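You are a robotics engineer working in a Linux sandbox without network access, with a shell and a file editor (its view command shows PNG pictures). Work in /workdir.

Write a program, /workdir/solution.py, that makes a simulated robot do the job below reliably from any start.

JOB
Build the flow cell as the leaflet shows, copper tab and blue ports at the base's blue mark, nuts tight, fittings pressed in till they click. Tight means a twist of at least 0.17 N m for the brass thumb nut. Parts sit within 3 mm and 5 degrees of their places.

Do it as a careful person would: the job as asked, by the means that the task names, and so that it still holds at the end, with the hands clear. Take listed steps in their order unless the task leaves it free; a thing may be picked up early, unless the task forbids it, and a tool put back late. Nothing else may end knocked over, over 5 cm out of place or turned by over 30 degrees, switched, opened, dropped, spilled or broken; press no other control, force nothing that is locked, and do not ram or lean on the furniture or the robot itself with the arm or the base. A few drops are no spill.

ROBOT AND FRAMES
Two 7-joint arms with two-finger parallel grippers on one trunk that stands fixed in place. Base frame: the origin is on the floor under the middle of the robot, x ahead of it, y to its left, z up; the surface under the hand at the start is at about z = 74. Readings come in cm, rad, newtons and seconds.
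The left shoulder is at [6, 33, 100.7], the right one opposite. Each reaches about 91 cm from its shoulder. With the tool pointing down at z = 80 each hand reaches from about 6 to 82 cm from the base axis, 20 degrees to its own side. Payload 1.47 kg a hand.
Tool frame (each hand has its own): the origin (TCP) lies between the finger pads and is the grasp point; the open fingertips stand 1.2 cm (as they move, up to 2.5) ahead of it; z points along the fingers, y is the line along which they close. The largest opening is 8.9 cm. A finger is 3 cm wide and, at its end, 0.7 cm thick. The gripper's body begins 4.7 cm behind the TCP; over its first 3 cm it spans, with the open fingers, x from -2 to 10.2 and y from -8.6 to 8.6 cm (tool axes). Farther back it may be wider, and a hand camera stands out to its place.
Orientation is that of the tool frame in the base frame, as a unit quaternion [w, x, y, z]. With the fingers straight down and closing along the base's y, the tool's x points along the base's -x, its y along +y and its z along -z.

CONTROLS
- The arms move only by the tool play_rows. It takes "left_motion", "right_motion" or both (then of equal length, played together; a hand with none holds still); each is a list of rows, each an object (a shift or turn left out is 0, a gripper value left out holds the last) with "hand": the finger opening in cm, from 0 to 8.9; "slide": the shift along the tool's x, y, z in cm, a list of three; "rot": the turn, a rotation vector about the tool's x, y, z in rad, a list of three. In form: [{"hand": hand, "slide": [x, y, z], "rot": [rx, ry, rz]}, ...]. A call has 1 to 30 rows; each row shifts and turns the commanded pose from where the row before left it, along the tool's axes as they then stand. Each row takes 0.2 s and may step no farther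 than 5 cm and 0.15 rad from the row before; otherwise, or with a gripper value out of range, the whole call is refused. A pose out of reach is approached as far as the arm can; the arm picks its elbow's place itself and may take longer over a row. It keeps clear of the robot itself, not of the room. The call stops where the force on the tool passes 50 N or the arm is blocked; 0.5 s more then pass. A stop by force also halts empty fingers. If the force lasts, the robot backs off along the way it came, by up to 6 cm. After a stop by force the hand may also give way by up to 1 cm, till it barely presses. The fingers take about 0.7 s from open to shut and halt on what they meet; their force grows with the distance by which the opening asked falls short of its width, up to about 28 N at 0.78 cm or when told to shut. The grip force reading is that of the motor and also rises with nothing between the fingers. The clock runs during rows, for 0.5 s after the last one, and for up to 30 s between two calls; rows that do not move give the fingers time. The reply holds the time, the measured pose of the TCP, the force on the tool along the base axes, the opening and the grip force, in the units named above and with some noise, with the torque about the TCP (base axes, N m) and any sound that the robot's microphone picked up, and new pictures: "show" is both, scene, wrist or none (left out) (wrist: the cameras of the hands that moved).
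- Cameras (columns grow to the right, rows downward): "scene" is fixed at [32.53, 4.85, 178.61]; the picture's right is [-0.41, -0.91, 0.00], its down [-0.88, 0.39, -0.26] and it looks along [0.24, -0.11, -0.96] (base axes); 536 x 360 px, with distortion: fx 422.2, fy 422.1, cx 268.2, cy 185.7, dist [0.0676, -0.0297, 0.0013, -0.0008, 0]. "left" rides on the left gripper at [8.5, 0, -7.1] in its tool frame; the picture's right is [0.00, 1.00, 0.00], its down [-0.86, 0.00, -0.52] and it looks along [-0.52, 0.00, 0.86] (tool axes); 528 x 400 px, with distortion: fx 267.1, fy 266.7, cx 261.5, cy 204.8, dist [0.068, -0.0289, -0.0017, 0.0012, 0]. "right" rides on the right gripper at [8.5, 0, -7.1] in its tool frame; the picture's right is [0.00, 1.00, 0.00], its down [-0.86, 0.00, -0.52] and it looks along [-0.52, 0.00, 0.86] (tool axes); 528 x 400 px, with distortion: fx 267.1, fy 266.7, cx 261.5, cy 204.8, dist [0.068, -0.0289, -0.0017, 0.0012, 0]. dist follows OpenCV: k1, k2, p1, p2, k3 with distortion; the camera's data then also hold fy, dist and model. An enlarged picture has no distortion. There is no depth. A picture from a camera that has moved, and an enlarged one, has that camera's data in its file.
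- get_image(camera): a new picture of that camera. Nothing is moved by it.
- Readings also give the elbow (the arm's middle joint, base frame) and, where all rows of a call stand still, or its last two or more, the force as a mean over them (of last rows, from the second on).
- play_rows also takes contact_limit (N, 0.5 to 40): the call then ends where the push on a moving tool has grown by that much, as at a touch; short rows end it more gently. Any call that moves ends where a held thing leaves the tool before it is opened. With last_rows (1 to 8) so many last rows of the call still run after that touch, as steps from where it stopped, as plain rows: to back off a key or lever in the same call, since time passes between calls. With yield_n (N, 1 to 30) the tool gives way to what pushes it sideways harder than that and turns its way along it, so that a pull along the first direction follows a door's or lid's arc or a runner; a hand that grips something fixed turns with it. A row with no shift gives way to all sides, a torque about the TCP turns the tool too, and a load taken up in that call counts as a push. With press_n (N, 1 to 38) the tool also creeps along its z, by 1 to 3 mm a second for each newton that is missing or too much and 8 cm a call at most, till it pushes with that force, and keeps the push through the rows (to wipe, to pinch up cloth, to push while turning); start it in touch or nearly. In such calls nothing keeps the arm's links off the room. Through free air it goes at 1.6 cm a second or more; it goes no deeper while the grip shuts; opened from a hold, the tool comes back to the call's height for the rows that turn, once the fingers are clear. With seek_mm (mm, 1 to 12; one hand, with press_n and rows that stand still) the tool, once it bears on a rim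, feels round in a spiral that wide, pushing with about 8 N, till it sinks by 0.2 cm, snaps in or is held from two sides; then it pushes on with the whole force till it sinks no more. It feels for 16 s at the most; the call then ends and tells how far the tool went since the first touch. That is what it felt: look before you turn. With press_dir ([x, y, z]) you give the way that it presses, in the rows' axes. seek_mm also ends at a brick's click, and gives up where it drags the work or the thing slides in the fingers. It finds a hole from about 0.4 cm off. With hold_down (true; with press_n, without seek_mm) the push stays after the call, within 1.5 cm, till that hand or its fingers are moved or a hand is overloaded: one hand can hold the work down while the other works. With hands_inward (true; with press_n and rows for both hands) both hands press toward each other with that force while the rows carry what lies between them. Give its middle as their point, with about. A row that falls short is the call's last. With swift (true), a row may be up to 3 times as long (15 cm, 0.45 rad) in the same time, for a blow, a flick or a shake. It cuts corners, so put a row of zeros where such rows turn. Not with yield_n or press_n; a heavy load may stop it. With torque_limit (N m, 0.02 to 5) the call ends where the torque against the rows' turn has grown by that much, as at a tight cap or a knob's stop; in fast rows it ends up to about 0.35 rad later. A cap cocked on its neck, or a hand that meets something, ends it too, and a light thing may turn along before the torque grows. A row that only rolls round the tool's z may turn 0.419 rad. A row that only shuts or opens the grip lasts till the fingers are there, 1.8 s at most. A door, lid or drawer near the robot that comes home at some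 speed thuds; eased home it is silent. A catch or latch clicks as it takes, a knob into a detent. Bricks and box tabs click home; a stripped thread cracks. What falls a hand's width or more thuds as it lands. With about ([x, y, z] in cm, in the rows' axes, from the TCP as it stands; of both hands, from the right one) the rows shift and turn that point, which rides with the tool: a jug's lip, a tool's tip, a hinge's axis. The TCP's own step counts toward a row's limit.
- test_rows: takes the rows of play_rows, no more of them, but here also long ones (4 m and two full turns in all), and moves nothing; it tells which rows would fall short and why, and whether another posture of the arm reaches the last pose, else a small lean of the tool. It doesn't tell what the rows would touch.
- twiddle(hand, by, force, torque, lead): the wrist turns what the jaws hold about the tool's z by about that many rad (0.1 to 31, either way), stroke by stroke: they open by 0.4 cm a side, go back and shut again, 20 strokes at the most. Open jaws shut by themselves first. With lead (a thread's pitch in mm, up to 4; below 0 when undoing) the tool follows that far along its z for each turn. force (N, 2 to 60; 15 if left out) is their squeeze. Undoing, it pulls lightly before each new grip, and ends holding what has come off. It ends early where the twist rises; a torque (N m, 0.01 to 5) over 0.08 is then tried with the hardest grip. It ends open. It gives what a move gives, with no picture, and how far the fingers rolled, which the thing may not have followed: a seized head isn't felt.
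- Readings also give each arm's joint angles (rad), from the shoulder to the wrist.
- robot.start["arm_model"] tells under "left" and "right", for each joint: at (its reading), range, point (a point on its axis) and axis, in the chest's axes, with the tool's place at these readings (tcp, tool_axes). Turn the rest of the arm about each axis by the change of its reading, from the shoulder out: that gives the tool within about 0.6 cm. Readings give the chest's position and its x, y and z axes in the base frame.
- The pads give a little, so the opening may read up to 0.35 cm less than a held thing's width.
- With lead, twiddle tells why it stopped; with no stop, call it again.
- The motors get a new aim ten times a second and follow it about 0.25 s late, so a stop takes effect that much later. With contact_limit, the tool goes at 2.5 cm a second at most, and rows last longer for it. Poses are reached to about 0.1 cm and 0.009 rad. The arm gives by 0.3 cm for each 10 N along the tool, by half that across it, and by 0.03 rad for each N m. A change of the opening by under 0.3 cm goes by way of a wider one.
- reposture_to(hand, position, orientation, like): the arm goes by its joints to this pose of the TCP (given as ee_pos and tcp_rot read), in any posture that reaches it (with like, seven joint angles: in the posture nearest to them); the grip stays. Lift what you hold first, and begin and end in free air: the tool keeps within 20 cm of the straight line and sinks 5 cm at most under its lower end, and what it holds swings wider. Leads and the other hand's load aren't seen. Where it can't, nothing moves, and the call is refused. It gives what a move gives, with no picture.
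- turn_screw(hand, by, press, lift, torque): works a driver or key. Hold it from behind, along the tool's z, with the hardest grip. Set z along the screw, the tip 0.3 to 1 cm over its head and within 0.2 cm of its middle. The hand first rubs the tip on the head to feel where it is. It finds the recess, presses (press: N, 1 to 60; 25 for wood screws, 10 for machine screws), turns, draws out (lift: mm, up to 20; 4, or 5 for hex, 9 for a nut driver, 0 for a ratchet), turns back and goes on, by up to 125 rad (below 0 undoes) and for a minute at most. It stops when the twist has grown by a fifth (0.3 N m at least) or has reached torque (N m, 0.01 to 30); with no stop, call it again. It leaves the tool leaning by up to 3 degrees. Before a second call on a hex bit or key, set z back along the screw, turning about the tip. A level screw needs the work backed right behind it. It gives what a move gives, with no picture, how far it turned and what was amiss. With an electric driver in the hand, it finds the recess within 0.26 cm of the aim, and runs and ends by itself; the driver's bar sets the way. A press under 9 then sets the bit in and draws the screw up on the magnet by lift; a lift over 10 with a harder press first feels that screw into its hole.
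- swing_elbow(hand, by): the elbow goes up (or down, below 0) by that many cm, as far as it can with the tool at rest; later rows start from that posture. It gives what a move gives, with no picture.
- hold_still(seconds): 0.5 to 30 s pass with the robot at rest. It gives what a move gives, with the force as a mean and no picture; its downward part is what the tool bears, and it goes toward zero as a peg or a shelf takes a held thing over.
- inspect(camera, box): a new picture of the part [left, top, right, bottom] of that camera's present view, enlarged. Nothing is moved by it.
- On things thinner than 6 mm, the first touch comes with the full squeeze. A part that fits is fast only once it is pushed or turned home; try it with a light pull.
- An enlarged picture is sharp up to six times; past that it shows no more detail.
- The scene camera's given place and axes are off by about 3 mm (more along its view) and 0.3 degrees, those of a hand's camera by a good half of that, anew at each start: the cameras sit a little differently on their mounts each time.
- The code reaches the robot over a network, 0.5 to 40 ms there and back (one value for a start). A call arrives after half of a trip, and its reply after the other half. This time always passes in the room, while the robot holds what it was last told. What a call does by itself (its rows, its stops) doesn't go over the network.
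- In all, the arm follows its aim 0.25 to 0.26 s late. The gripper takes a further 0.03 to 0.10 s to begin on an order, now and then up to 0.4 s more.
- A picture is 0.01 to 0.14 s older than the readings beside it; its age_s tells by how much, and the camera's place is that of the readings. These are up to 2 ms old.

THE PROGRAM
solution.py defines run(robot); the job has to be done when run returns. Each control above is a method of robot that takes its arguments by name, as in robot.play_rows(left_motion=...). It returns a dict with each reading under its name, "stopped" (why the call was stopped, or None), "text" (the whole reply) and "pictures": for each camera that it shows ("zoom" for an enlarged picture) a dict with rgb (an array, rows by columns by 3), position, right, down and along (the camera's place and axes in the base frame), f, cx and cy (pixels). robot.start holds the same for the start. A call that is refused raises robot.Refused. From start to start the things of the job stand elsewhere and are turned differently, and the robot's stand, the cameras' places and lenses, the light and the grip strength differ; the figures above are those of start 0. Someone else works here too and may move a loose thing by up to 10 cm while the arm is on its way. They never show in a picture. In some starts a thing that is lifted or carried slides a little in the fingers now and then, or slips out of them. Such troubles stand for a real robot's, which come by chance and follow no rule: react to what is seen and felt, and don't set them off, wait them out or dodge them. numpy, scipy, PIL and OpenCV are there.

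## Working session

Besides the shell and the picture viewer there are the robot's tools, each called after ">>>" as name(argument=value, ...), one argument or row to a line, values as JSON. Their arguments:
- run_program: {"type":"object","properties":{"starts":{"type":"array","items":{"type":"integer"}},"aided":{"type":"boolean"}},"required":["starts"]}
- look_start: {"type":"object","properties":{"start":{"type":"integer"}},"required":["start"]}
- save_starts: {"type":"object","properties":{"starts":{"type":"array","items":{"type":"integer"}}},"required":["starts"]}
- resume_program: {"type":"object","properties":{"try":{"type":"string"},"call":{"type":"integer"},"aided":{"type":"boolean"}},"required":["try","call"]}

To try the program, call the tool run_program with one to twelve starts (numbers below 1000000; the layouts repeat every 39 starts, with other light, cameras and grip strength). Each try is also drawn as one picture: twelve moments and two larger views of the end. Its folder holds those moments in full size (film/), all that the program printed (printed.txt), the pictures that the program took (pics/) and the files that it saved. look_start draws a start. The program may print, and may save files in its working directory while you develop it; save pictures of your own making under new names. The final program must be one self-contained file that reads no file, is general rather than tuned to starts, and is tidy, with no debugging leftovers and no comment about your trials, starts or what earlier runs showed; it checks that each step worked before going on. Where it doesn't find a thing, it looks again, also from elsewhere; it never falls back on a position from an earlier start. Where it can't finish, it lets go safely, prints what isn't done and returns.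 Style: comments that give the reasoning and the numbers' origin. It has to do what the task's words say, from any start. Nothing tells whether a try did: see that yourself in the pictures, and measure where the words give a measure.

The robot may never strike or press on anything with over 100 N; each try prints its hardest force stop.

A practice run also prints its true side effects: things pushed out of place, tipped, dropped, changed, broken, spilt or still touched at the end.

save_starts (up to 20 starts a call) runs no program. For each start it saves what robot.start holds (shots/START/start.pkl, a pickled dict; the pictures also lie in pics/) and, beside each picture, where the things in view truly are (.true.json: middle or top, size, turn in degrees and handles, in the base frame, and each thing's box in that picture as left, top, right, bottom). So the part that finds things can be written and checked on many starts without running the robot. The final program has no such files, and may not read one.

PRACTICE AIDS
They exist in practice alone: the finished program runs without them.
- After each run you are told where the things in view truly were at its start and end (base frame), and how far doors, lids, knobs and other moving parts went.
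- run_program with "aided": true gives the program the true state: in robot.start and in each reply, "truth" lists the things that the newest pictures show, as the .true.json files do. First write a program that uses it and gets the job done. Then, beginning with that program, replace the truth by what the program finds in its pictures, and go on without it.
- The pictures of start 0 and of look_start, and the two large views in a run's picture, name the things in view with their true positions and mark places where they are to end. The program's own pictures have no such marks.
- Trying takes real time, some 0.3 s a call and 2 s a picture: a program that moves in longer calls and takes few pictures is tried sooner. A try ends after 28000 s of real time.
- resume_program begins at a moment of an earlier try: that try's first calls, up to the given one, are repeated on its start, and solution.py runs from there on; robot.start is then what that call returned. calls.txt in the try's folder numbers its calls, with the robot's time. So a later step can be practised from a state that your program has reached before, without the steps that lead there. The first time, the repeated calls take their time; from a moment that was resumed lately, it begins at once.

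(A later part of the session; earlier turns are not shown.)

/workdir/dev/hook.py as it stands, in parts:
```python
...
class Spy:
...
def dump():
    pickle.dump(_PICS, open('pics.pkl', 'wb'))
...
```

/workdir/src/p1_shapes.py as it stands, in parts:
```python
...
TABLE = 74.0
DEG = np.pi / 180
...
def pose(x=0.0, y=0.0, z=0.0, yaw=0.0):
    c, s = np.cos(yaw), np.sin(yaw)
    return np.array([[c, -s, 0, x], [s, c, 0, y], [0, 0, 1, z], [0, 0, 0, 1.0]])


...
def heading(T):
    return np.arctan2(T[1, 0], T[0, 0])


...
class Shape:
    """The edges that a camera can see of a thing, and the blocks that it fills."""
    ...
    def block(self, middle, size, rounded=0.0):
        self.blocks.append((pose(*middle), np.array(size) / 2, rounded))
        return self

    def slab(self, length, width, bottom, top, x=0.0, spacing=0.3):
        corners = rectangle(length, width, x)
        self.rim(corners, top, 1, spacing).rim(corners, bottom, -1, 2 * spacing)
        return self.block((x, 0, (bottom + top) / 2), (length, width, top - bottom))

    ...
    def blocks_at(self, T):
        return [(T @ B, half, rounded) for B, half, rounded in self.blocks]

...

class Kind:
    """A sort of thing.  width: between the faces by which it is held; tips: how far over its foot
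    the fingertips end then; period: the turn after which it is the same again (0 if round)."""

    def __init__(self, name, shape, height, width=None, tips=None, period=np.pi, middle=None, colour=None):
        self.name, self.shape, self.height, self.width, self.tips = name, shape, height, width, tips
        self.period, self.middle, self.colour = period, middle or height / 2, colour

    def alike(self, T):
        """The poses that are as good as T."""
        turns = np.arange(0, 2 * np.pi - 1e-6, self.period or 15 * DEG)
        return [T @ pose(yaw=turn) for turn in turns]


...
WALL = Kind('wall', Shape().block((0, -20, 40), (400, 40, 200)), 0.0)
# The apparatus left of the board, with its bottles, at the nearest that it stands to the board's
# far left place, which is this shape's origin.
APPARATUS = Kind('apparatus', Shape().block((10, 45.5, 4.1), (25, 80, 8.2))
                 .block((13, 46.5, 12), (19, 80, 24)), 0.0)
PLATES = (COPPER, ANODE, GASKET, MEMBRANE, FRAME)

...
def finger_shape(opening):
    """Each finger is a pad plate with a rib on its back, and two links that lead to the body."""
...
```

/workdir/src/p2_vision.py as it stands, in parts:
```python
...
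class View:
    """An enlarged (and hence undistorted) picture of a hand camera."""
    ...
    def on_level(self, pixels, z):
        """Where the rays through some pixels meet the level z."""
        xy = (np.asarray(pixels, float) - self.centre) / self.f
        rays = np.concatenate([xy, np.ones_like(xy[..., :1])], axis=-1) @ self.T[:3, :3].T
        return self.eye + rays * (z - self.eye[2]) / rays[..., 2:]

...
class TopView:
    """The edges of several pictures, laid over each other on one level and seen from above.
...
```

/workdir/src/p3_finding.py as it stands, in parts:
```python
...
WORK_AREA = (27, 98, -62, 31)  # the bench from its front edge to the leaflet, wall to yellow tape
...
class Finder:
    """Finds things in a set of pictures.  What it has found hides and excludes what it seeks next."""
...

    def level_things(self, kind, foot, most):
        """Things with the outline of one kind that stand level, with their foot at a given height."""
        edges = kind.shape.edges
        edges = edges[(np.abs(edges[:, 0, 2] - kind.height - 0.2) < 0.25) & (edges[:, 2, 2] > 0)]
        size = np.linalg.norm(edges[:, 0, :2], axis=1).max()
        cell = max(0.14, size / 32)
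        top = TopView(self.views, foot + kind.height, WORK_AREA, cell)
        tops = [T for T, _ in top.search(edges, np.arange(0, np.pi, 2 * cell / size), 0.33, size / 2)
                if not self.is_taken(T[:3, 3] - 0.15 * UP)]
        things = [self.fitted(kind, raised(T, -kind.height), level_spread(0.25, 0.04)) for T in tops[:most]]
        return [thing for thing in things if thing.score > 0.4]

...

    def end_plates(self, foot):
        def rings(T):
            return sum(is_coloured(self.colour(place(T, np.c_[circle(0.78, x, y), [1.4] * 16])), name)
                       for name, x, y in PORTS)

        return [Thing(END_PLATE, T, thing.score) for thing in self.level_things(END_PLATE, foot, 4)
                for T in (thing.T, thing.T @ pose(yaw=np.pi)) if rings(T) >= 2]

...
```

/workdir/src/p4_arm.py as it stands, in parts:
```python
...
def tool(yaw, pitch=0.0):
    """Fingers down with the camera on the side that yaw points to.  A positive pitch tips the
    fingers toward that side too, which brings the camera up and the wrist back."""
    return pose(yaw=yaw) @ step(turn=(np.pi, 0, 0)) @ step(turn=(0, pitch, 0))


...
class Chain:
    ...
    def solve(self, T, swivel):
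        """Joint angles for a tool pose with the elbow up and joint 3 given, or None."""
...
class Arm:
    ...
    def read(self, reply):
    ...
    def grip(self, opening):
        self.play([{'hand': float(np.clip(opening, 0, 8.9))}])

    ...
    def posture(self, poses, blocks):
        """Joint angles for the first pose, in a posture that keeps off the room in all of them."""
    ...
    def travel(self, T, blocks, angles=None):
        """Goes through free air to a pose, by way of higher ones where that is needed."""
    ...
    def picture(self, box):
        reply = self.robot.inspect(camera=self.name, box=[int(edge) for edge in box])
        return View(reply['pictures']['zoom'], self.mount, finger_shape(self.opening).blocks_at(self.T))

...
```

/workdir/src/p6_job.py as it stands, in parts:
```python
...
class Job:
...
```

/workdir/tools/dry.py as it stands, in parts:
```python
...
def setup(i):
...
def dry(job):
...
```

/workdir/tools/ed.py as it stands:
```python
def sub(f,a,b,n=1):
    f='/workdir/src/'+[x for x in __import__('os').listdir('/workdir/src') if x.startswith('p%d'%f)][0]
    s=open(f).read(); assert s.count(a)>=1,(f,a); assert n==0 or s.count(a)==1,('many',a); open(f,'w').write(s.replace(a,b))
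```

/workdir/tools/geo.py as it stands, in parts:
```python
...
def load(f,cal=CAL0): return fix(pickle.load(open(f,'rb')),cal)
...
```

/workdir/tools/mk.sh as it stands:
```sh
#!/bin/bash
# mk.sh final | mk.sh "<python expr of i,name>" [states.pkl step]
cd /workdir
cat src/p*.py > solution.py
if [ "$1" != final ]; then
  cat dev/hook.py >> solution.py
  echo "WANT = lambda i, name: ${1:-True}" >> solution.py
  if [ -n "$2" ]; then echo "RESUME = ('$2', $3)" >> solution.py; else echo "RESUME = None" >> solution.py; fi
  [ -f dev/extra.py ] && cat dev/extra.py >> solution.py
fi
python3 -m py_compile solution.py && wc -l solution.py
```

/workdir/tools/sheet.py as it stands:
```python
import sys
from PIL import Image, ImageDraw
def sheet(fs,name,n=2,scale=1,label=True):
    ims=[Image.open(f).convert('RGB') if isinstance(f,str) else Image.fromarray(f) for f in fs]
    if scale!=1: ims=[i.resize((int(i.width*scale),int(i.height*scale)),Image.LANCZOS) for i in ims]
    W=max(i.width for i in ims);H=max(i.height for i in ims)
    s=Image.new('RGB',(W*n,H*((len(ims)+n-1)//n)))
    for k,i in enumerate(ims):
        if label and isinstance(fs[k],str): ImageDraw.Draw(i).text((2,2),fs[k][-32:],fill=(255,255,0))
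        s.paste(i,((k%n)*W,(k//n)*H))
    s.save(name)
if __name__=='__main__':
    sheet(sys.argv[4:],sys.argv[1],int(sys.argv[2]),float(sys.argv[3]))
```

View /tmp/o.png

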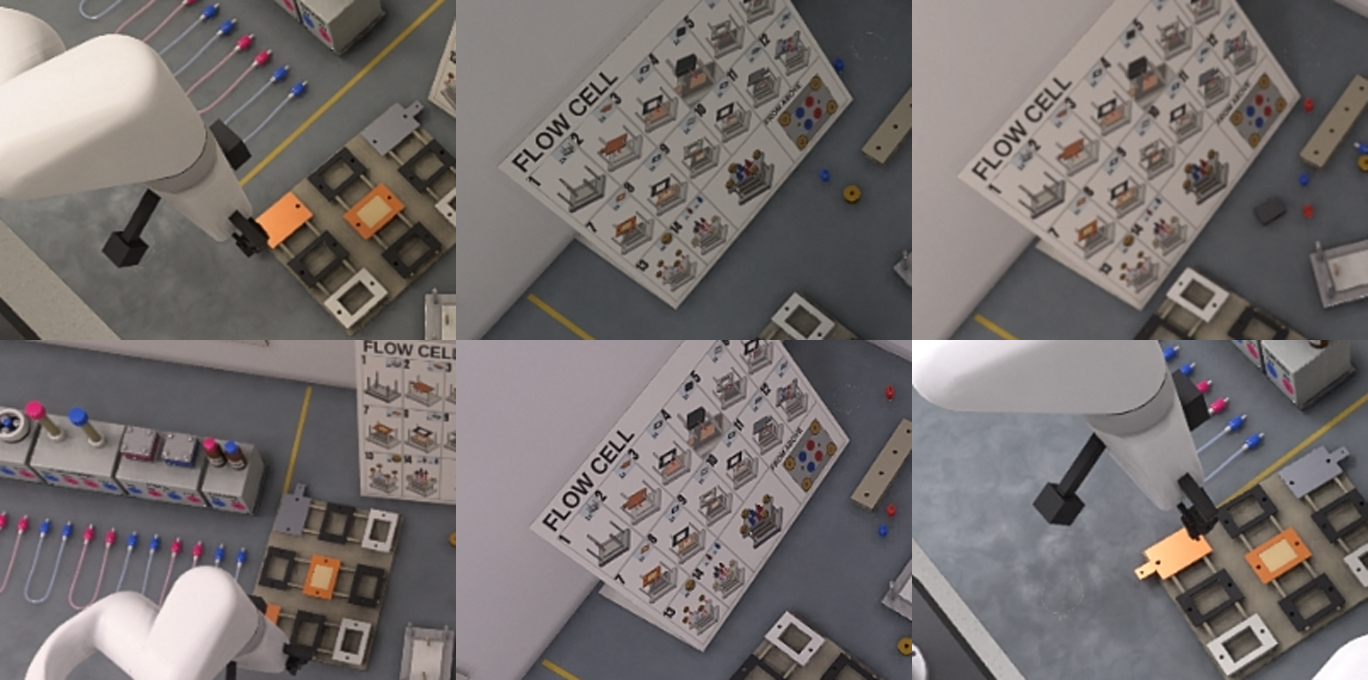

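```bash
cd /workdir; cat > /tmp/v.py <<'E'
exec(open('/workdir/tools/dry.py').read().split("if __name__")[0])
ims=[]
for i in (1,5,9,18,15,19):
    st=pickle.load(open(f'shots/{i}/start.pkl','rb')); im=st['pictures']['left']['rgb']; print(i,st['left_ee_pos'],st['left_tcp_rot'])
    ims.append(cv2.resize(im[0:260,60:400],None,fx=1.35,fy=1.35,interpolation=cv2.INTER_CUBIC))
cv2.imwrite('/tmp/o.png',np.vstack([np.hstack(ims[:3]),np.hstack(ims[3:])])[...,::-1])
E
python3 /tmp/v.py
```

```text
1 [45.21, 9.96, 99.66] [0.0, 0.0, 1.0, 0.0]
5 [37.06, 12.63, 107.35] [0.0, 0.0, 1.0, 0.0]
9 [37.05, 12.67, 109.24] [0.0, 0.0, 1.0, 0.0]
18 [45.18, 10.01, 98.86] [0.0, 0.0, 1.0, 0.0]
15 [42.83, 17.49, 107.22] [0.0, 0.0, 1.0, 0.0]
19 [44.51, 12.73, 104.91] [0.0, 0.0, 1.0, 0.0]
```

View /tmp/o.png

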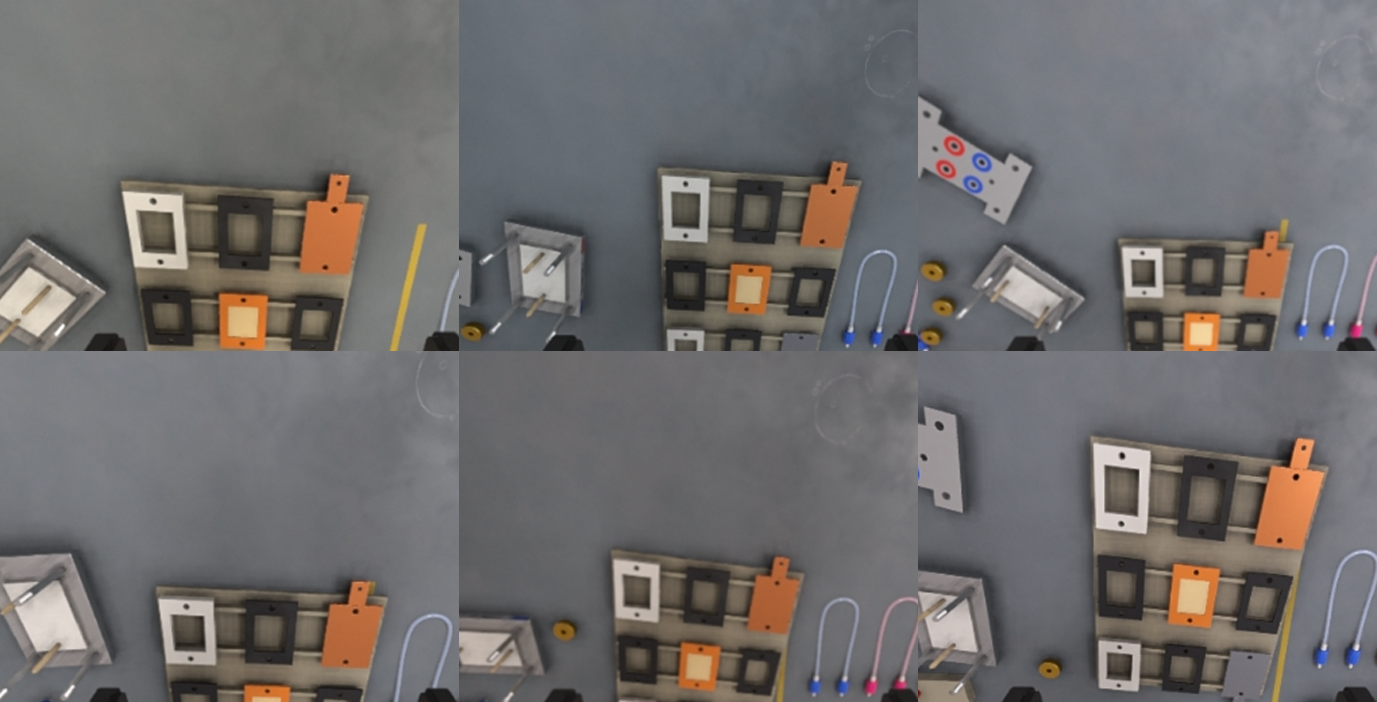

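```bash
cd /workdir; cat > dev/extra.py <<'E'
def run(robot):
    spy=Spy(robot); job=Job(spy); _J[:]=[job]
    job.left.travel(job.left.rest,[])
    a=job.right; a.grip(8.9)
    for x,y,z,yaw,p in [(58,20,118,0,15),(66,18,118,-20,22),(52,12,112,-150,5),(72,10,112,-90,5)]:
        T=pose(x,y,z)@tool(yaw*DEG,p*DEG)@pose(-8.5,0,7.1)
        try: a.travel(T,[]); a.picture([99,0,429,250])
        except Trouble as e: print(e)
    dump()
E
tools/mk.sh True
```

```text
1709 solution.py
```

>>> run_program(
  starts=[18,5,15],
  aided=true,
)

```text
start 18: the program ran to its end; ended at 3 s after 2 calls; force stops 0; side effects: none; picture: runs/018_start18/film.png
truly, at the start (base frame, cm): cell base middle [53.8, -11.3, 78.2], turned 4.0 degrees; copper cathode middle [54.9, 17.9, 75.6], turned 177.0 degrees; black gasket middle [55.7, 9.8, 75.6], turned 177.0 degrees; white flow frame middle [76.1, 0.8, 75.9], turned -3.0 degrees; black gasket middle [65.7, 1.3, 75.6], turned -3.0 degrees; orange membrane middle [66.1, 9.3, 75.6], turned -3.0 degrees; black gasket middle [76.5, 8.8, 75.6], turned -3.0 degrees; white flow frame middle [55.3, 1.8, 75.9], turned 177.0 degrees; black gasket middle [66.5, 17.3, 75.6], turned -3.0 degrees; titanium anode middle [78.1, 16.7, 75.6], turned -3.0 degrees; carbon felt pad middle [52.5, -41.3, 74.5], turned 9.0 degrees; cell end plate middle [45.3, -27.1, 74.7], turned 150.0 degrees; brass thumb nut middle [76.9, -12.8, 74.8], turned -58.0 degrees; brass thumb nut middle [62.8, -25.2, 74.8], turned 15.0 degrees; brass thumb nut middle [67.4, -40.6, 74.8], turned 71.0 degrees; brass thumb nut middle [75.9, -50.2, 74.8], turned 64.0 degrees
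truly, at the end (base frame, cm): cell base middle [53.8, -11.3, 78.2], turned 4.0 degrees; copper cathode middle [54.9, 17.9, 75.6], turned 177.0 degrees; black gasket middle [55.7, 9.8, 75.6], turned 177.0 degrees; white flow frame middle [76.1, 0.8, 75.9], turned -3.0 degrees; black gasket middle [65.7, 1.3, 75.6], turned -3.0 degrees; orange membrane middle [66.1, 9.3, 75.6], turned -3.0 degrees; black gasket middle [76.5, 8.8, 75.6], turned -3.0 degrees; white flow frame middle [55.3, 1.8, 75.9], turned 177.0 degrees; black gasket middle [66.5, 17.3, 75.6], turned -3.0 degrees; titanium anode middle [78.1, 16.7, 75.6], turned -3.0 degrees; carbon felt pad middle [52.5, -41.3, 74.5], turned 9.0 degrees; cell end plate middle [45.3, -27.1, 74.7], turned 150.0 degrees; brass thumb nut middle [76.9, -12.8, 74.8], turned -58.0 degrees; brass thumb nut middle [62.8, -25.2, 74.8], turned 15.0 degrees; brass thumb nut middle [67.4, -40.6, 74.8], turned 71.0 degrees; brass thumb nut middle [75.9, -50.2, 74.8], turned 64.0 degrees
the right arm has no room at [ 52.  20. 109.]
the right arm has no room at [ 61.  20. 108.]
the right arm has no room at [ 59.  16. 104.]
the right arm has no room at [ 72.  18. 104.]

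start 5: the program ran to its end; ended at 3 s after 2 calls; force stops 0; side effects: none; picture: runs/018_start5/film.png
truly, at the start (base frame, cm): cell base middle [51.7, -10.4, 78.2], turned 167.0 degrees; copper cathode middle [43.1, 23.6, 75.6], turned 176.0 degrees; black gasket middle [43.8, 15.5, 75.6], turned 176.0 degrees; white flow frame middle [64.0, 6.1, 75.9], turned -4.0 degrees; black gasket middle [53.6, 6.8, 75.6], turned -4.0 degrees; orange membrane middle [54.1, 14.8, 75.6], turned -4.0 degrees; black gasket middle [64.5, 14.1, 75.6], turned -4.0 degrees; white flow frame middle [43.2, 7.5, 75.9], turned 176.0 degrees; black gasket middle [54.7, 22.8, 75.6], turned -4.0 degrees; titanium anode middle [66.3, 22.0, 75.6], turned -4.0 degrees; carbon felt pad middle [56.1, -37.4, 74.5], turned 177.0 degrees; cell end plate middle [50.7, -25.4, 74.7], turned -112.0 degrees; brass thumb nut middle [70.2, -13.8, 74.8], turned -78.0 degrees; brass thumb nut middle [61.2, -22.7, 74.8], turned 69.0 degrees; brass thumb nut middle [60.5, -32.2, 74.8], turned 104.0 degrees; brass thumb nut middle [63.7, -37.1, 74.8], turned 2.0 degrees
truly, at the end (base frame, cm): cell base middle [51.7, -10.4, 78.2], turned 167.0 degrees; copper cathode middle [43.1, 23.6, 75.6], turned 176.0 degrees; black gasket middle [43.8, 15.5, 75.6], turned 176.0 degrees; white flow frame middle [64.0, 6.1, 75.9], turned -4.0 degrees; black gasket middle [53.6, 6.8, 75.6], turned -4.0 degrees; orange membrane middle [54.1, 14.8, 75.6], turned -4.0 degrees; black gasket middle [64.5, 14.1, 75.6], turned -4.0 degrees; white flow frame middle [43.2, 7.5, 75.9], turned 176.0 degrees; black gasket middle [54.7, 22.8, 75.6], turned -4.0 degrees; titanium anode middle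 [66.3, 22.0, 75.6], turned -4.0 degrees; carbon felt pad middle [56.1, -37.4, 74.5], turned 177.0 degrees; cell end plate middle [50.7, -25.4, 74.7], turned -112.0 degrees; brass thumb nut middle [70.2, -13.8, 74.8], turned -78.0 degrees; brass thumb nut middle [61.2, -22.7, 74.8], turned 69.0 degrees; brass thumb nut middle [60.5, -32.2, 74.8], turned 104.0 degrees; brass thumb nut middle [63.7, -37.1, 74.8], turned 2.0 degrees
the right arm has no room at [ 52.  20. 109.]
the right arm has no room at [ 61.  20. 108.]
the right arm has no room at [ 59.  16. 104.]
the right arm has no room at [ 72.  18. 104.]

start 15: the program ran to its end; ended at 3 s after 2 calls; force stops 0; side effects: none; picture: runs/018_start15/film.png
truly, at the start (base frame, cm): cell base middle [60.6, -13.4, 78.2], turned -93.0 degrees; copper cathode middle [53.3, 22.5, 75.6], turned 173.0 degrees; black gasket middle [53.5, 14.4, 75.6], turned 173.0 degrees; white flow frame middle [73.1, 3.8, 75.9], turned -7.0 degrees; black gasket middle [62.8, 5.1, 75.6], turned -7.0 degrees; orange membrane middle [63.8, 13.1, 75.6], turned -7.0 degrees; black gasket middle [74.1, 11.7, 75.6], turned -7.0 degrees; white flow frame middle [52.5, 6.5, 75.9], turned 173.0 degrees; black gasket middle [64.8, 21.0, 75.6], turned -7.0 degrees; titanium anode middle [76.3, 19.5, 75.6], turned -7.0 degrees; carbon felt pad middle [53.9, -43.0, 74.5], turned -96.0 degrees; cell end plate middle [40.3, -22.8, 74.7], turned -130.0 degrees; brass thumb nut middle [58.3, -3.5, 74.8], turned -141.0 degrees; brass thumb nut middle [58.4, -26.5, 74.8], turned 64.0 degrees; brass thumb nut middle [70.3, -31.6, 74.8], turned -159.0 degrees; brass thumb nut middle [62.8, -35.5, 74.8], turned 96.0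 degrees
truly, at the end (base frame, cm): cell base middle [60.6, -13.4, 78.2], turned -93.0 degrees; copper cathode middle [53.3, 22.5, 75.6], turned 173.0 degrees; black gasket middle [53.5, 14.4, 75.6], turned 173.0 degrees; white flow frame middle [73.1, 3.8, 75.9], turned -7.0 degrees; black gasket middle [62.8, 5.1, 75.6], turned -7.0 degrees; orange membrane middle [63.8, 13.1, 75.6], turned -7.0 degrees; black gasket middle [74.1, 11.7, 75.6], turned -7.0 degrees; white flow frame middle [52.5, 6.5, 75.9], turned 173.0 degrees; black gasket middle [64.8, 21.0, 75.6], turned -7.0 degrees; titanium anode middle [76.3, 19.5, 75.6], turned -7.0 degrees; carbon felt pad middle [53.9, -43.0, 74.5], turned -96.0 degrees; cell end plate middle [40.3, -22.8, 74.7], turned -130.0 degrees; brass thumb nut middle [58.3, -3.5, 74.8], turned -141.0 degrees; brass thumb nut middle [58.4, -26.5, 74.8], turned 64.0 degrees; brass thumb nut middle [70.3, -31.6, 74.8], turned -159.0 degrees; brass thumb nut middle [62.8, -35.5, 74.8], turned 96.0 degrees
the right arm has no room at [ 52.  20. 109.]
the right arm has no room at [ 61.  20. 108.]
the right arm has no room at [ 59.  16. 104.]
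the right arm has no room at [ 72.  18. 104.]
```

```bash
cd /workdir; cat > dev/extra.py <<'E'
def run(robot):
    spy=Spy(robot); job=Job(spy); _J[:]=[job]
    job.right.travel(job.right.rest,[])
    a=job.left; a.grip(8.9)
    for x,y,z,yaw,p in [(56,20,114,0,28),(66,18,116,0,22),(52,12,112,-150,5),(70,10,112,-90,5)]:
        T=pose(x,y,z)@tool(yaw*DEG,p*DEG)@pose(-8.5,0,7.1)
        try: a.travel(T,[]); a.picture([99,0,429,250])
        except Trouble as e: print(e)
    dump()
E
tools/mk.sh True; cat > /tmp/v.py <<'E'
exec(open('/workdir/tools/dry.py').read().split("if __name__")[0])
job,_=setup(18)
for x,y,z,yaw,p in [(56,20,114,0,28),(66,18,116,0,22),(52,12,112,-150,5),(70,10,112,-90,5)]:
    print(job.left.posture([pose(x,y,z)@tool(yaw*DEG,p*DEG)@pose(-8.5,0,7.1)],[]))
E
python3 /tmp/v.py
```

```text
1709 solution.py
[ 0.325 -0.325  0.     2.342 -0.242  0.673  0.48 ]
[ 0.304  0.022  0.     1.868 -0.145  0.888  0.375]
[ 0.286  0.326  0.     1.397  0.063  1.479 -2.34 ]
[ 0.2    0.779  0.     0.702  0.086  1.644 -1.364]
```

>>> run_program(
  starts=[18,5],
  aided=true,
)

```text
start 18: the program ran to its end; ended at 16 s after 10 calls; force stops 0; side effects: none; picture: runs/019_start18/film.png
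truly, at the start (base frame, cm): cell base middle [53.8, -11.3, 78.2], turned 4.0 degrees; copper cathode middle [54.9, 17.9, 75.6], turned 177.0 degrees; black gasket middle [55.7, 9.8, 75.6], turned 177.0 degrees; white flow frame middle [76.1, 0.8, 75.9], turned -3.0 degrees; black gasket middle [65.7, 1.3, 75.6], turned -3.0 degrees; orange membrane middle [66.1, 9.3, 75.6], turned -3.0 degrees; black gasket middle [76.5, 8.8, 75.6], turned -3.0 degrees; white flow frame middle [55.3, 1.8, 75.9], turned 177.0 degrees; black gasket middle [66.5, 17.3, 75.6], turned -3.0 degrees; titanium anode middle [78.1, 16.7, 75.6], turned -3.0 degrees; carbon felt pad middle [52.5, -41.3, 74.5], turned 9.0 degrees; cell end plate middle [45.3, -27.1, 74.7], turned 150.0 degrees; brass thumb nut middle [76.9, -12.8, 74.8], turned -58.0 degrees; brass thumb nut middle [62.8, -25.2, 74.8], turned 15.0 degrees; brass thumb nut middle [67.4, -40.6, 74.8], turned 71.0 degrees; brass thumb nut middle [75.9, -50.2, 74.8], turned 64.0 degrees
truly, at the end (base frame, cm): cell base middle [53.8, -11.3, 78.2], turned 4.0 degrees; copper cathode middle [54.9, 17.9, 75.6], turned 177.0 degrees; black gasket middle [55.7, 9.8, 75.6], turned 177.0 degrees; white flow frame middle [76.1, 0.8, 75.9], turned -3.0 degrees; black gasket middle [65.7, 1.3, 75.6], turned -3.0 degrees; orange membrane middle [66.1, 9.3, 75.6], turned -3.0 degrees; black gasket middle [76.5, 8.8, 75.6], turned -3.0 degrees; white flow frame middle [55.3, 1.8, 75.9], turned 177.0 degrees; black gasket middle [66.5, 17.3, 75.6], turned -3.0 degrees; titanium anode middle [78.1, 16.7, 75.6], turned -3.0 degrees; carbon felt pad middle [52.5, -41.3, 74.5], turned 9.0 degrees; cell end plate middle [45.3, -27.1,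 74.7], turned 150.0 degrees; brass thumb nut middle [76.9, -12.8, 74.8], turned -58.0 degrees; brass thumb nut middle [62.8, -25.2, 74.8], turned 15.0 degrees; brass thumb nut middle [67.4, -40.6, 74.8], turned 71.0 degrees; brass thumb nut middle [75.9, -50.2, 74.8], turned 64.0 degrees

start 5: the program ran to its end; ended at 14 s after 8 calls; force stops 0; side effects: none; picture: runs/019_start5/film.png
truly, at the start (base frame, cm): cell base middle [51.7, -10.4, 78.2], turned 167.0 degrees; copper cathode middle [43.1, 23.6, 75.6], turned 176.0 degrees; black gasket middle [43.8, 15.5, 75.6], turned 176.0 degrees; white flow frame middle [64.0, 6.1, 75.9], turned -4.0 degrees; black gasket middle [53.6, 6.8, 75.6], turned -4.0 degrees; orange membrane middle [54.1, 14.8, 75.6], turned -4.0 degrees; black gasket middle [64.5, 14.1, 75.6], turned -4.0 degrees; white flow frame middle [43.2, 7.5, 75.9], turned 176.0 degrees; black gasket middle [54.7, 22.8, 75.6], turned -4.0 degrees; titanium anode middle [66.3, 22.0, 75.6], turned -4.0 degrees; carbon felt pad middle [56.1, -37.4, 74.5], turned 177.0 degrees; cell end plate middle [50.7, -25.4, 74.7], turned -112.0 degrees; brass thumb nut middle [70.2, -13.8, 74.8], turned -78.0 degrees; brass thumb nut middle [61.2, -22.7, 74.8], turned 69.0 degrees; brass thumb nut middle [60.5, -32.2, 74.8], turned 104.0 degrees; brass thumb nut middle [63.7, -37.1, 74.8], turned 2.0 degrees
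truly, at the end (base frame, cm): cell base middle [51.7, -10.4, 78.2], turned 167.0 degrees; copper cathode middle [43.1, 23.6, 75.6], turned 176.0 degrees; black gasket middle [43.8, 15.5, 75.6], turned 176.0 degrees; white flow frame middle [64.0, 6.1, 75.9], turned -4.0 degrees; black gasket middle [53.6, 6.8, 75.6], turned -4.0 degrees; orange membrane middle [54.1, 14.8, 75.6], turned -4.0 degrees; black gasket middle [64.5, 14.1, 75.6], turned -4.0 degrees; white flow frame middle [43.2, 7.5, 75.9], turned 176.0 degrees; black gasket middle [54.7, 22.8, 75.6], turned -4.0 degrees; titanium anode middle [66.3, 22.0, 75.6], turned -4.0 degrees; carbon felt pad middle [56.1, -37.4, 74.5], turned 177.0 degrees; cell end plate middle [50.7, -25.4, 74.7], turned -112.0 degrees; brass thumb nut middle [70.2, -13.8, 74.8], turned -78.0 degrees; brass thumb nut middle [61.2, -22.7, 74.8], turned 69.0 degrees; brass thumb nut middle [60.5, -32.2, 74.8], turned 104.0 degrees; brass thumb nut middle [63.7, -37.1, 74.8], turned 2.0 degrees
the left arm has no room at [ 70.  18. 104.]
```

```bash
cd /workdir; cat >> tools/off.py <<'E'
def run_views(d):
    out=[]
    for p in pickle.load(open(f'/workdir/runs/{d}/pics.pkl','rb')):
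        p['rgb']=cv2.imdecode(p['rgb'],1); v=View(p,p['mount'],finger_shape(p['width']).blocks_at(p['T'])); v.n=p['n']; v.truth=p['truth']; v.tool=p['T']; v.raw=p['rgb']; v.width=p['width']; out.append(v)
    return out
def save(ims,cols,f='/tmp/o.png',scale=1):
    h=max(i.shape[0] for i in ims); w=max(i.shape[1] for i in ims)
    ims=[cv2.copyMakeBorder(i,0,h-i.shape[0],0,w-i.shape[1],0) for i in ims]; ims+=[0*ims[0]]*(-len(ims)%cols)
    im=np.vstack([np.hstack(ims[k:k+cols]) for k in range(0,len(ims),cols)])
    cv2.imwrite(f,cv2.resize(im,None,fx=scale,fy=scale,interpolation=cv2.INTER_AREA if scale<1 else cv2.INTER_CUBIC)[...,::-1])
E
cat > /tmp/v.py <<'E'
exec(open('/workdir/tools/off.py').read())
save([v.raw for d in ('019_start18','019_start5') for v in run_views(d)[:3]],3)
E
python3 /tmp/v.py
```

```text
(no output)
```

View /tmp/o.png

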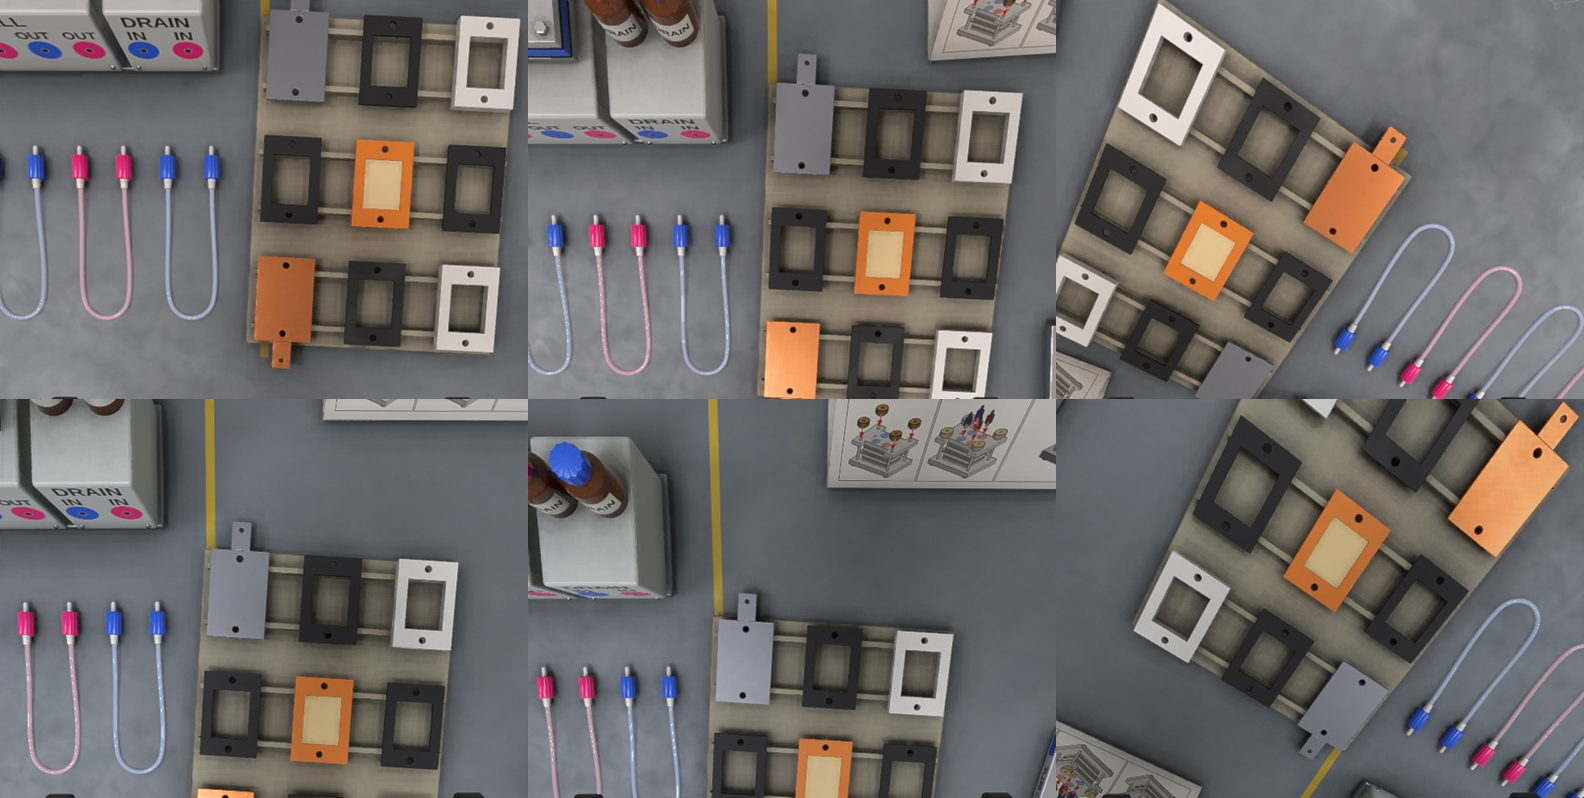

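```bash
cd /workdir; cat > /tmp/v.py <<'E'
exec(open('/workdir/tools/off.py').read())
a=run_views('019_start18'); b=run_views('019_start5')
save([cv2.resize(im,None,fx=3,fy=3,interpolation=cv2.INTER_CUBIC) for im in (a[0].raw[:100,:260],a[1].raw[:160,:260],b[0].raw[:150,:260],b[1].raw[20:220,:260])],2)
E
python3 /tmp/v.py
```

```text
(no output)
```

View /tmp/o.png

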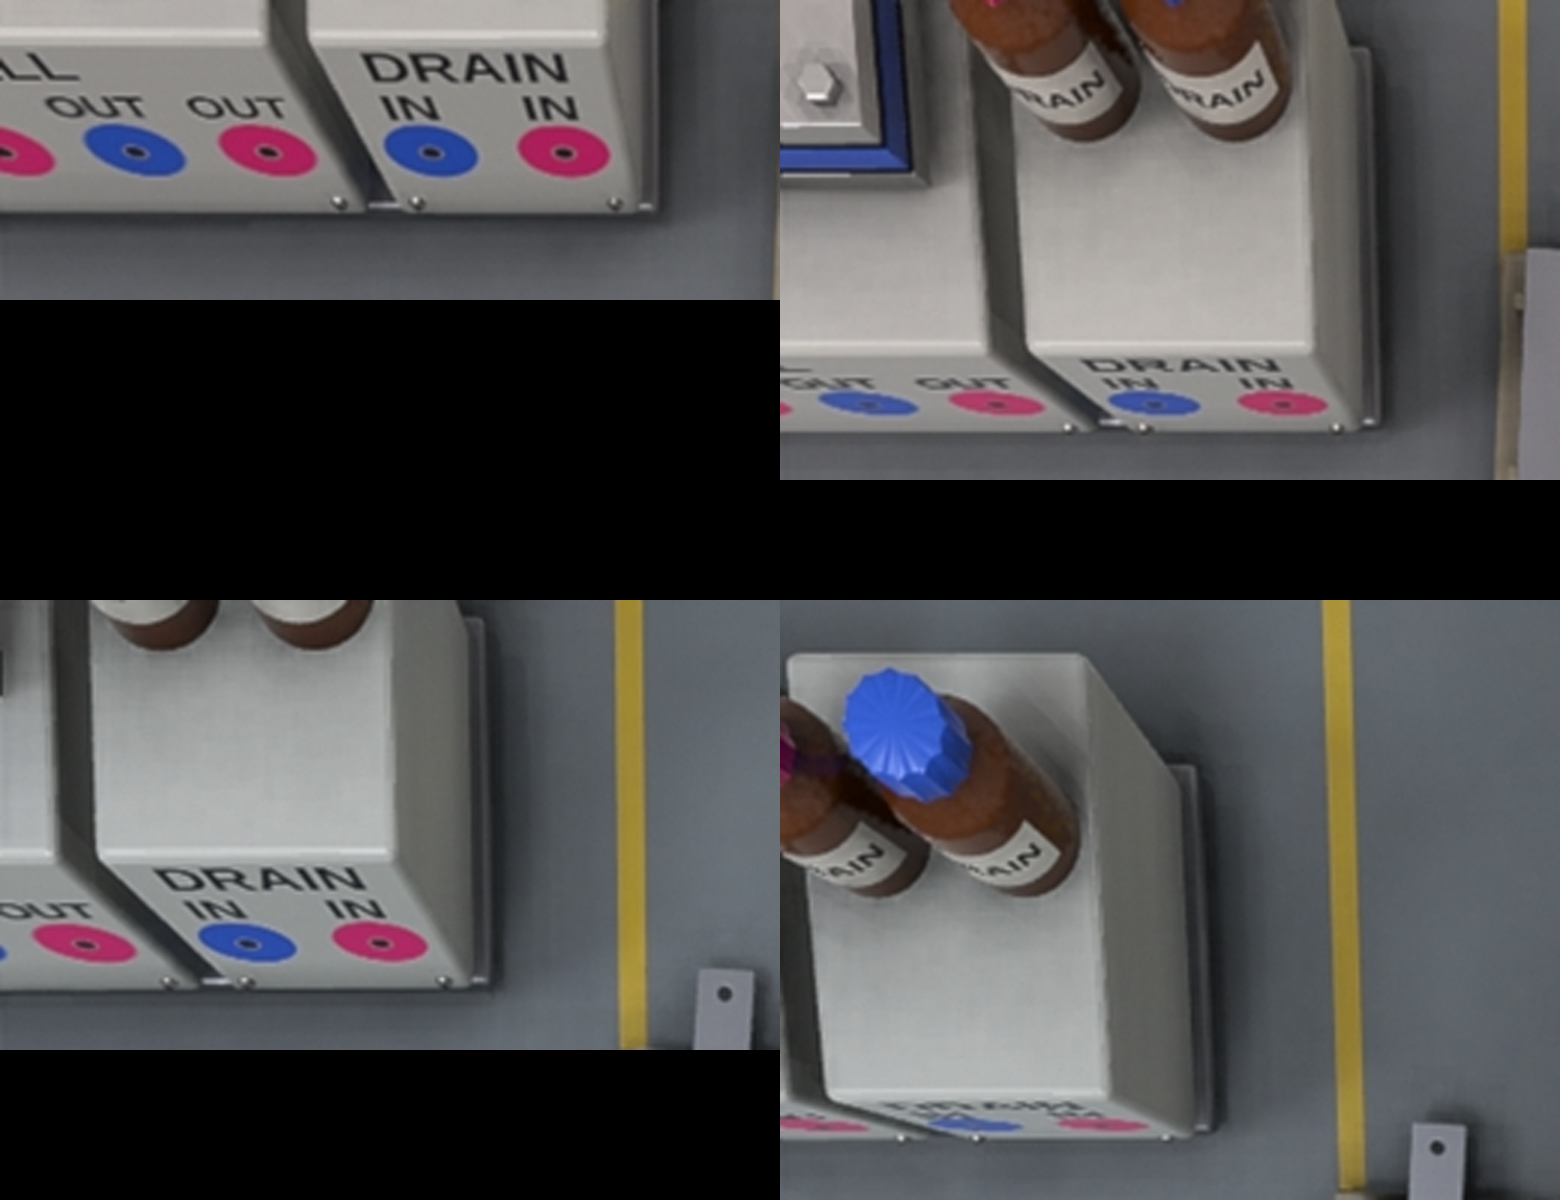

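```bash
cd /workdir; cat > /tmp/v.py <<'E'
exec(open('/workdir/tools/off.py').read())
a=run_views('019_start18'); b=run_views('019_start5')
def tri(v1,p1,v2,p2):
    A=np.zeros((3,3)); c=np.zeros(3)
    for v,p in ((v1,p1),(v2,p2)):
        d=v.on_level(p,0)-v.eye; d/=np.linalg.norm(d); M=np.eye(3)-np.outer(d,d); A+=M; c+=M@v.eye
    return np.linalg.solve(A,c)
P=lambda x,y,ox=0,oy=0,dy=0:((x-ox)/3-1/3,(y-oy)/3-1/3+dy)
for n,p,q in [('topR',(604,40),(1310,350)),('topL',(310,40),(1027,350)),('botR',(640,212),(1358,430)),('pink',(563,152),(1283,404)),('blue',(431,152),(1154,404))]:
    print(18,n,tri(a[0],P(*p),a[1],P(*q,780)))
for n,p,q in [('topR',(393,856),(1106,1097)),('topL',(98,856),(826,1097)),('botR',(470,988),(1193,1137)),('pink',(380,943),(1103,1125)),('flange back',(485,619),(1195,766)),('bottle foot',(316,649),(1028,896))]:
    print(5,n,tri(b[0],P(*p,0,600),b[1],P(*q,780,600,20)))
print(b[1].on_level(P(1086,654,780,600,20),82.2), [b[1].on_level(P(890,720,780,600,20),z) for z in (88,90,92,94)])
print(a[0].eye,a[1].eye)
E
python3 /tmp/v.py
```

```text
18 topR [75.778 24.013 82.675]
18 topL [75.797 30.775 82.611]
18 botR [75.719 23.979 75.287]
18 pink [75.685 25.62  78.309]
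18 blue [75.685 29.104 78.299]
5 topR [70.899 29.154 83.065]
5 topL [70.899 35.915 83.107]
5 botR [70.895 29.221 75.399]
5 pink [70.833 30.825 78.569]
5 flange back [81.246 28.708 75.253]
5 bottle foot [75.481 30.788 83.064]
[81.094 29.372 82.2  ] [array([77.311, 31.364, 88.   ]), array([76.5  , 30.414, 90.   ]), array([75.689, 29.465, 92.   ]), array([74.878, 28.515, 94.   ])]
[ 56.05  20.07 113.94] [ 66.08  18.02 115.88]
```

```bash
cd /workdir; cat > /tmp/ed3.py <<'E'
exec(open('/workdir/tools/ed.py').read())
sub(1,'''# The apparatus left of the board, with its bottles, at the nearest that it stands to the board's
# far left place, which is this shape's origin.
APPARATUS = Kind('apparatus', Shape().block((10, 45.5, 4.1), (25, 80, 8.2))
                 .block((13, 46.5, 12), (19, 80, 24)), 0.0)
''','''APPARATUS = Kind('apparatus', apparatus_shape(), 8.9)
''')
sub(1,'''class Kind:
''','''def apparatus_shape():
    """The row of boxes left of the parts board, known by its end box.  Bottles and tanks stand
    on it, and hoses lie before it."""
    shape = Shape().slab(10.3, 6.8, 1.3, 8.9).block((0, 36.6, 4.45), (10.3, 80, 8.9))
    shape.block((0.7, 0, 8.5), (3, 6.8, 17)).block((2, 44.5, 12), (14, 80, 24))
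    return shape.block((-12, 36.6, 0.7), (34, 80, 1.4))


class Kind:
''')
sub(3,"def level_things(self, kind, foot, most):","def level_things(self, kind, foot, most, region=WORK_AREA):")
sub(3,"TopView(self.views, foot + kind.height, WORK_AREA, cell)","TopView(self.views, foot + kind.height, region, cell)")
sub(3,'''    def end_plates(self, foot):
''','''    def apparatus(self):
        boxes = self.level_things(APPARATUS, TABLE, 8, (60, 100, 12, 48))
        for box in boxes:
            box.T = box.T @ pose(yaw=np.pi * (box.T[0, 0] < 0))
        return [box for box in boxes if box.T[0, 0] > 0.95]  # its front faces the robot

    def end_plates(self, foot):
''')
E
python3 /tmp/ed3.py; cat > /tmp/v.py <<'E'
exec(open('/workdir/tools/off.py').read())
for d in ('019_start18','019_start5'):
  a=run_views(d)
  for vs in ([a[1]],[a[0]],a[:2]):
    f=Finder(vs,None); print(d,len(vs),[(t.T[:2,3].round(1)-[5.15,3.4],round(heading(t.T)/DEG,1),round(t.score,2)) for t in f.apparatus()])
E
python3 /tmp/v.py
```

```text
019_start18 1 [(array([61.25, 13.2 ]), np.float64(-2.6), 0.48), (array([75.55, 23.9 ]), np.float64(-0.1), 0.86)]
019_start18 1 [(array([59.15, 13.6 ]), np.float64(-3.0), 0.42), (array([67.35, 13.2 ]), np.float64(-2.2), 0.51)]
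019_start18 2 [(array([75.85, 23.9 ]), np.float64(-0.1), 0.78), (array([71.85, 23.9 ]), np.float64(0.4), 0.45), (array([75.65, 31.6 ]), np.float64(0.0), 0.6), (array([58.25, 28.2 ]), np.float64(0.8), 0.45)]
019_start5 1 [(array([70.45, 29.2 ]), np.float64(-0.0), 0.71), (array([68.35, 16.2 ]), np.float64(-0.4), 0.54)]
019_start5 1 [(array([71.15, 29.2 ]), np.float64(-0.1), 0.83), (array([66.45, 17.2 ]), np.float64(-0.5), 0.49)]
019_start5 2 [(array([70.85, 29.2 ]), np.float64(-0.0), 0.7)]
```

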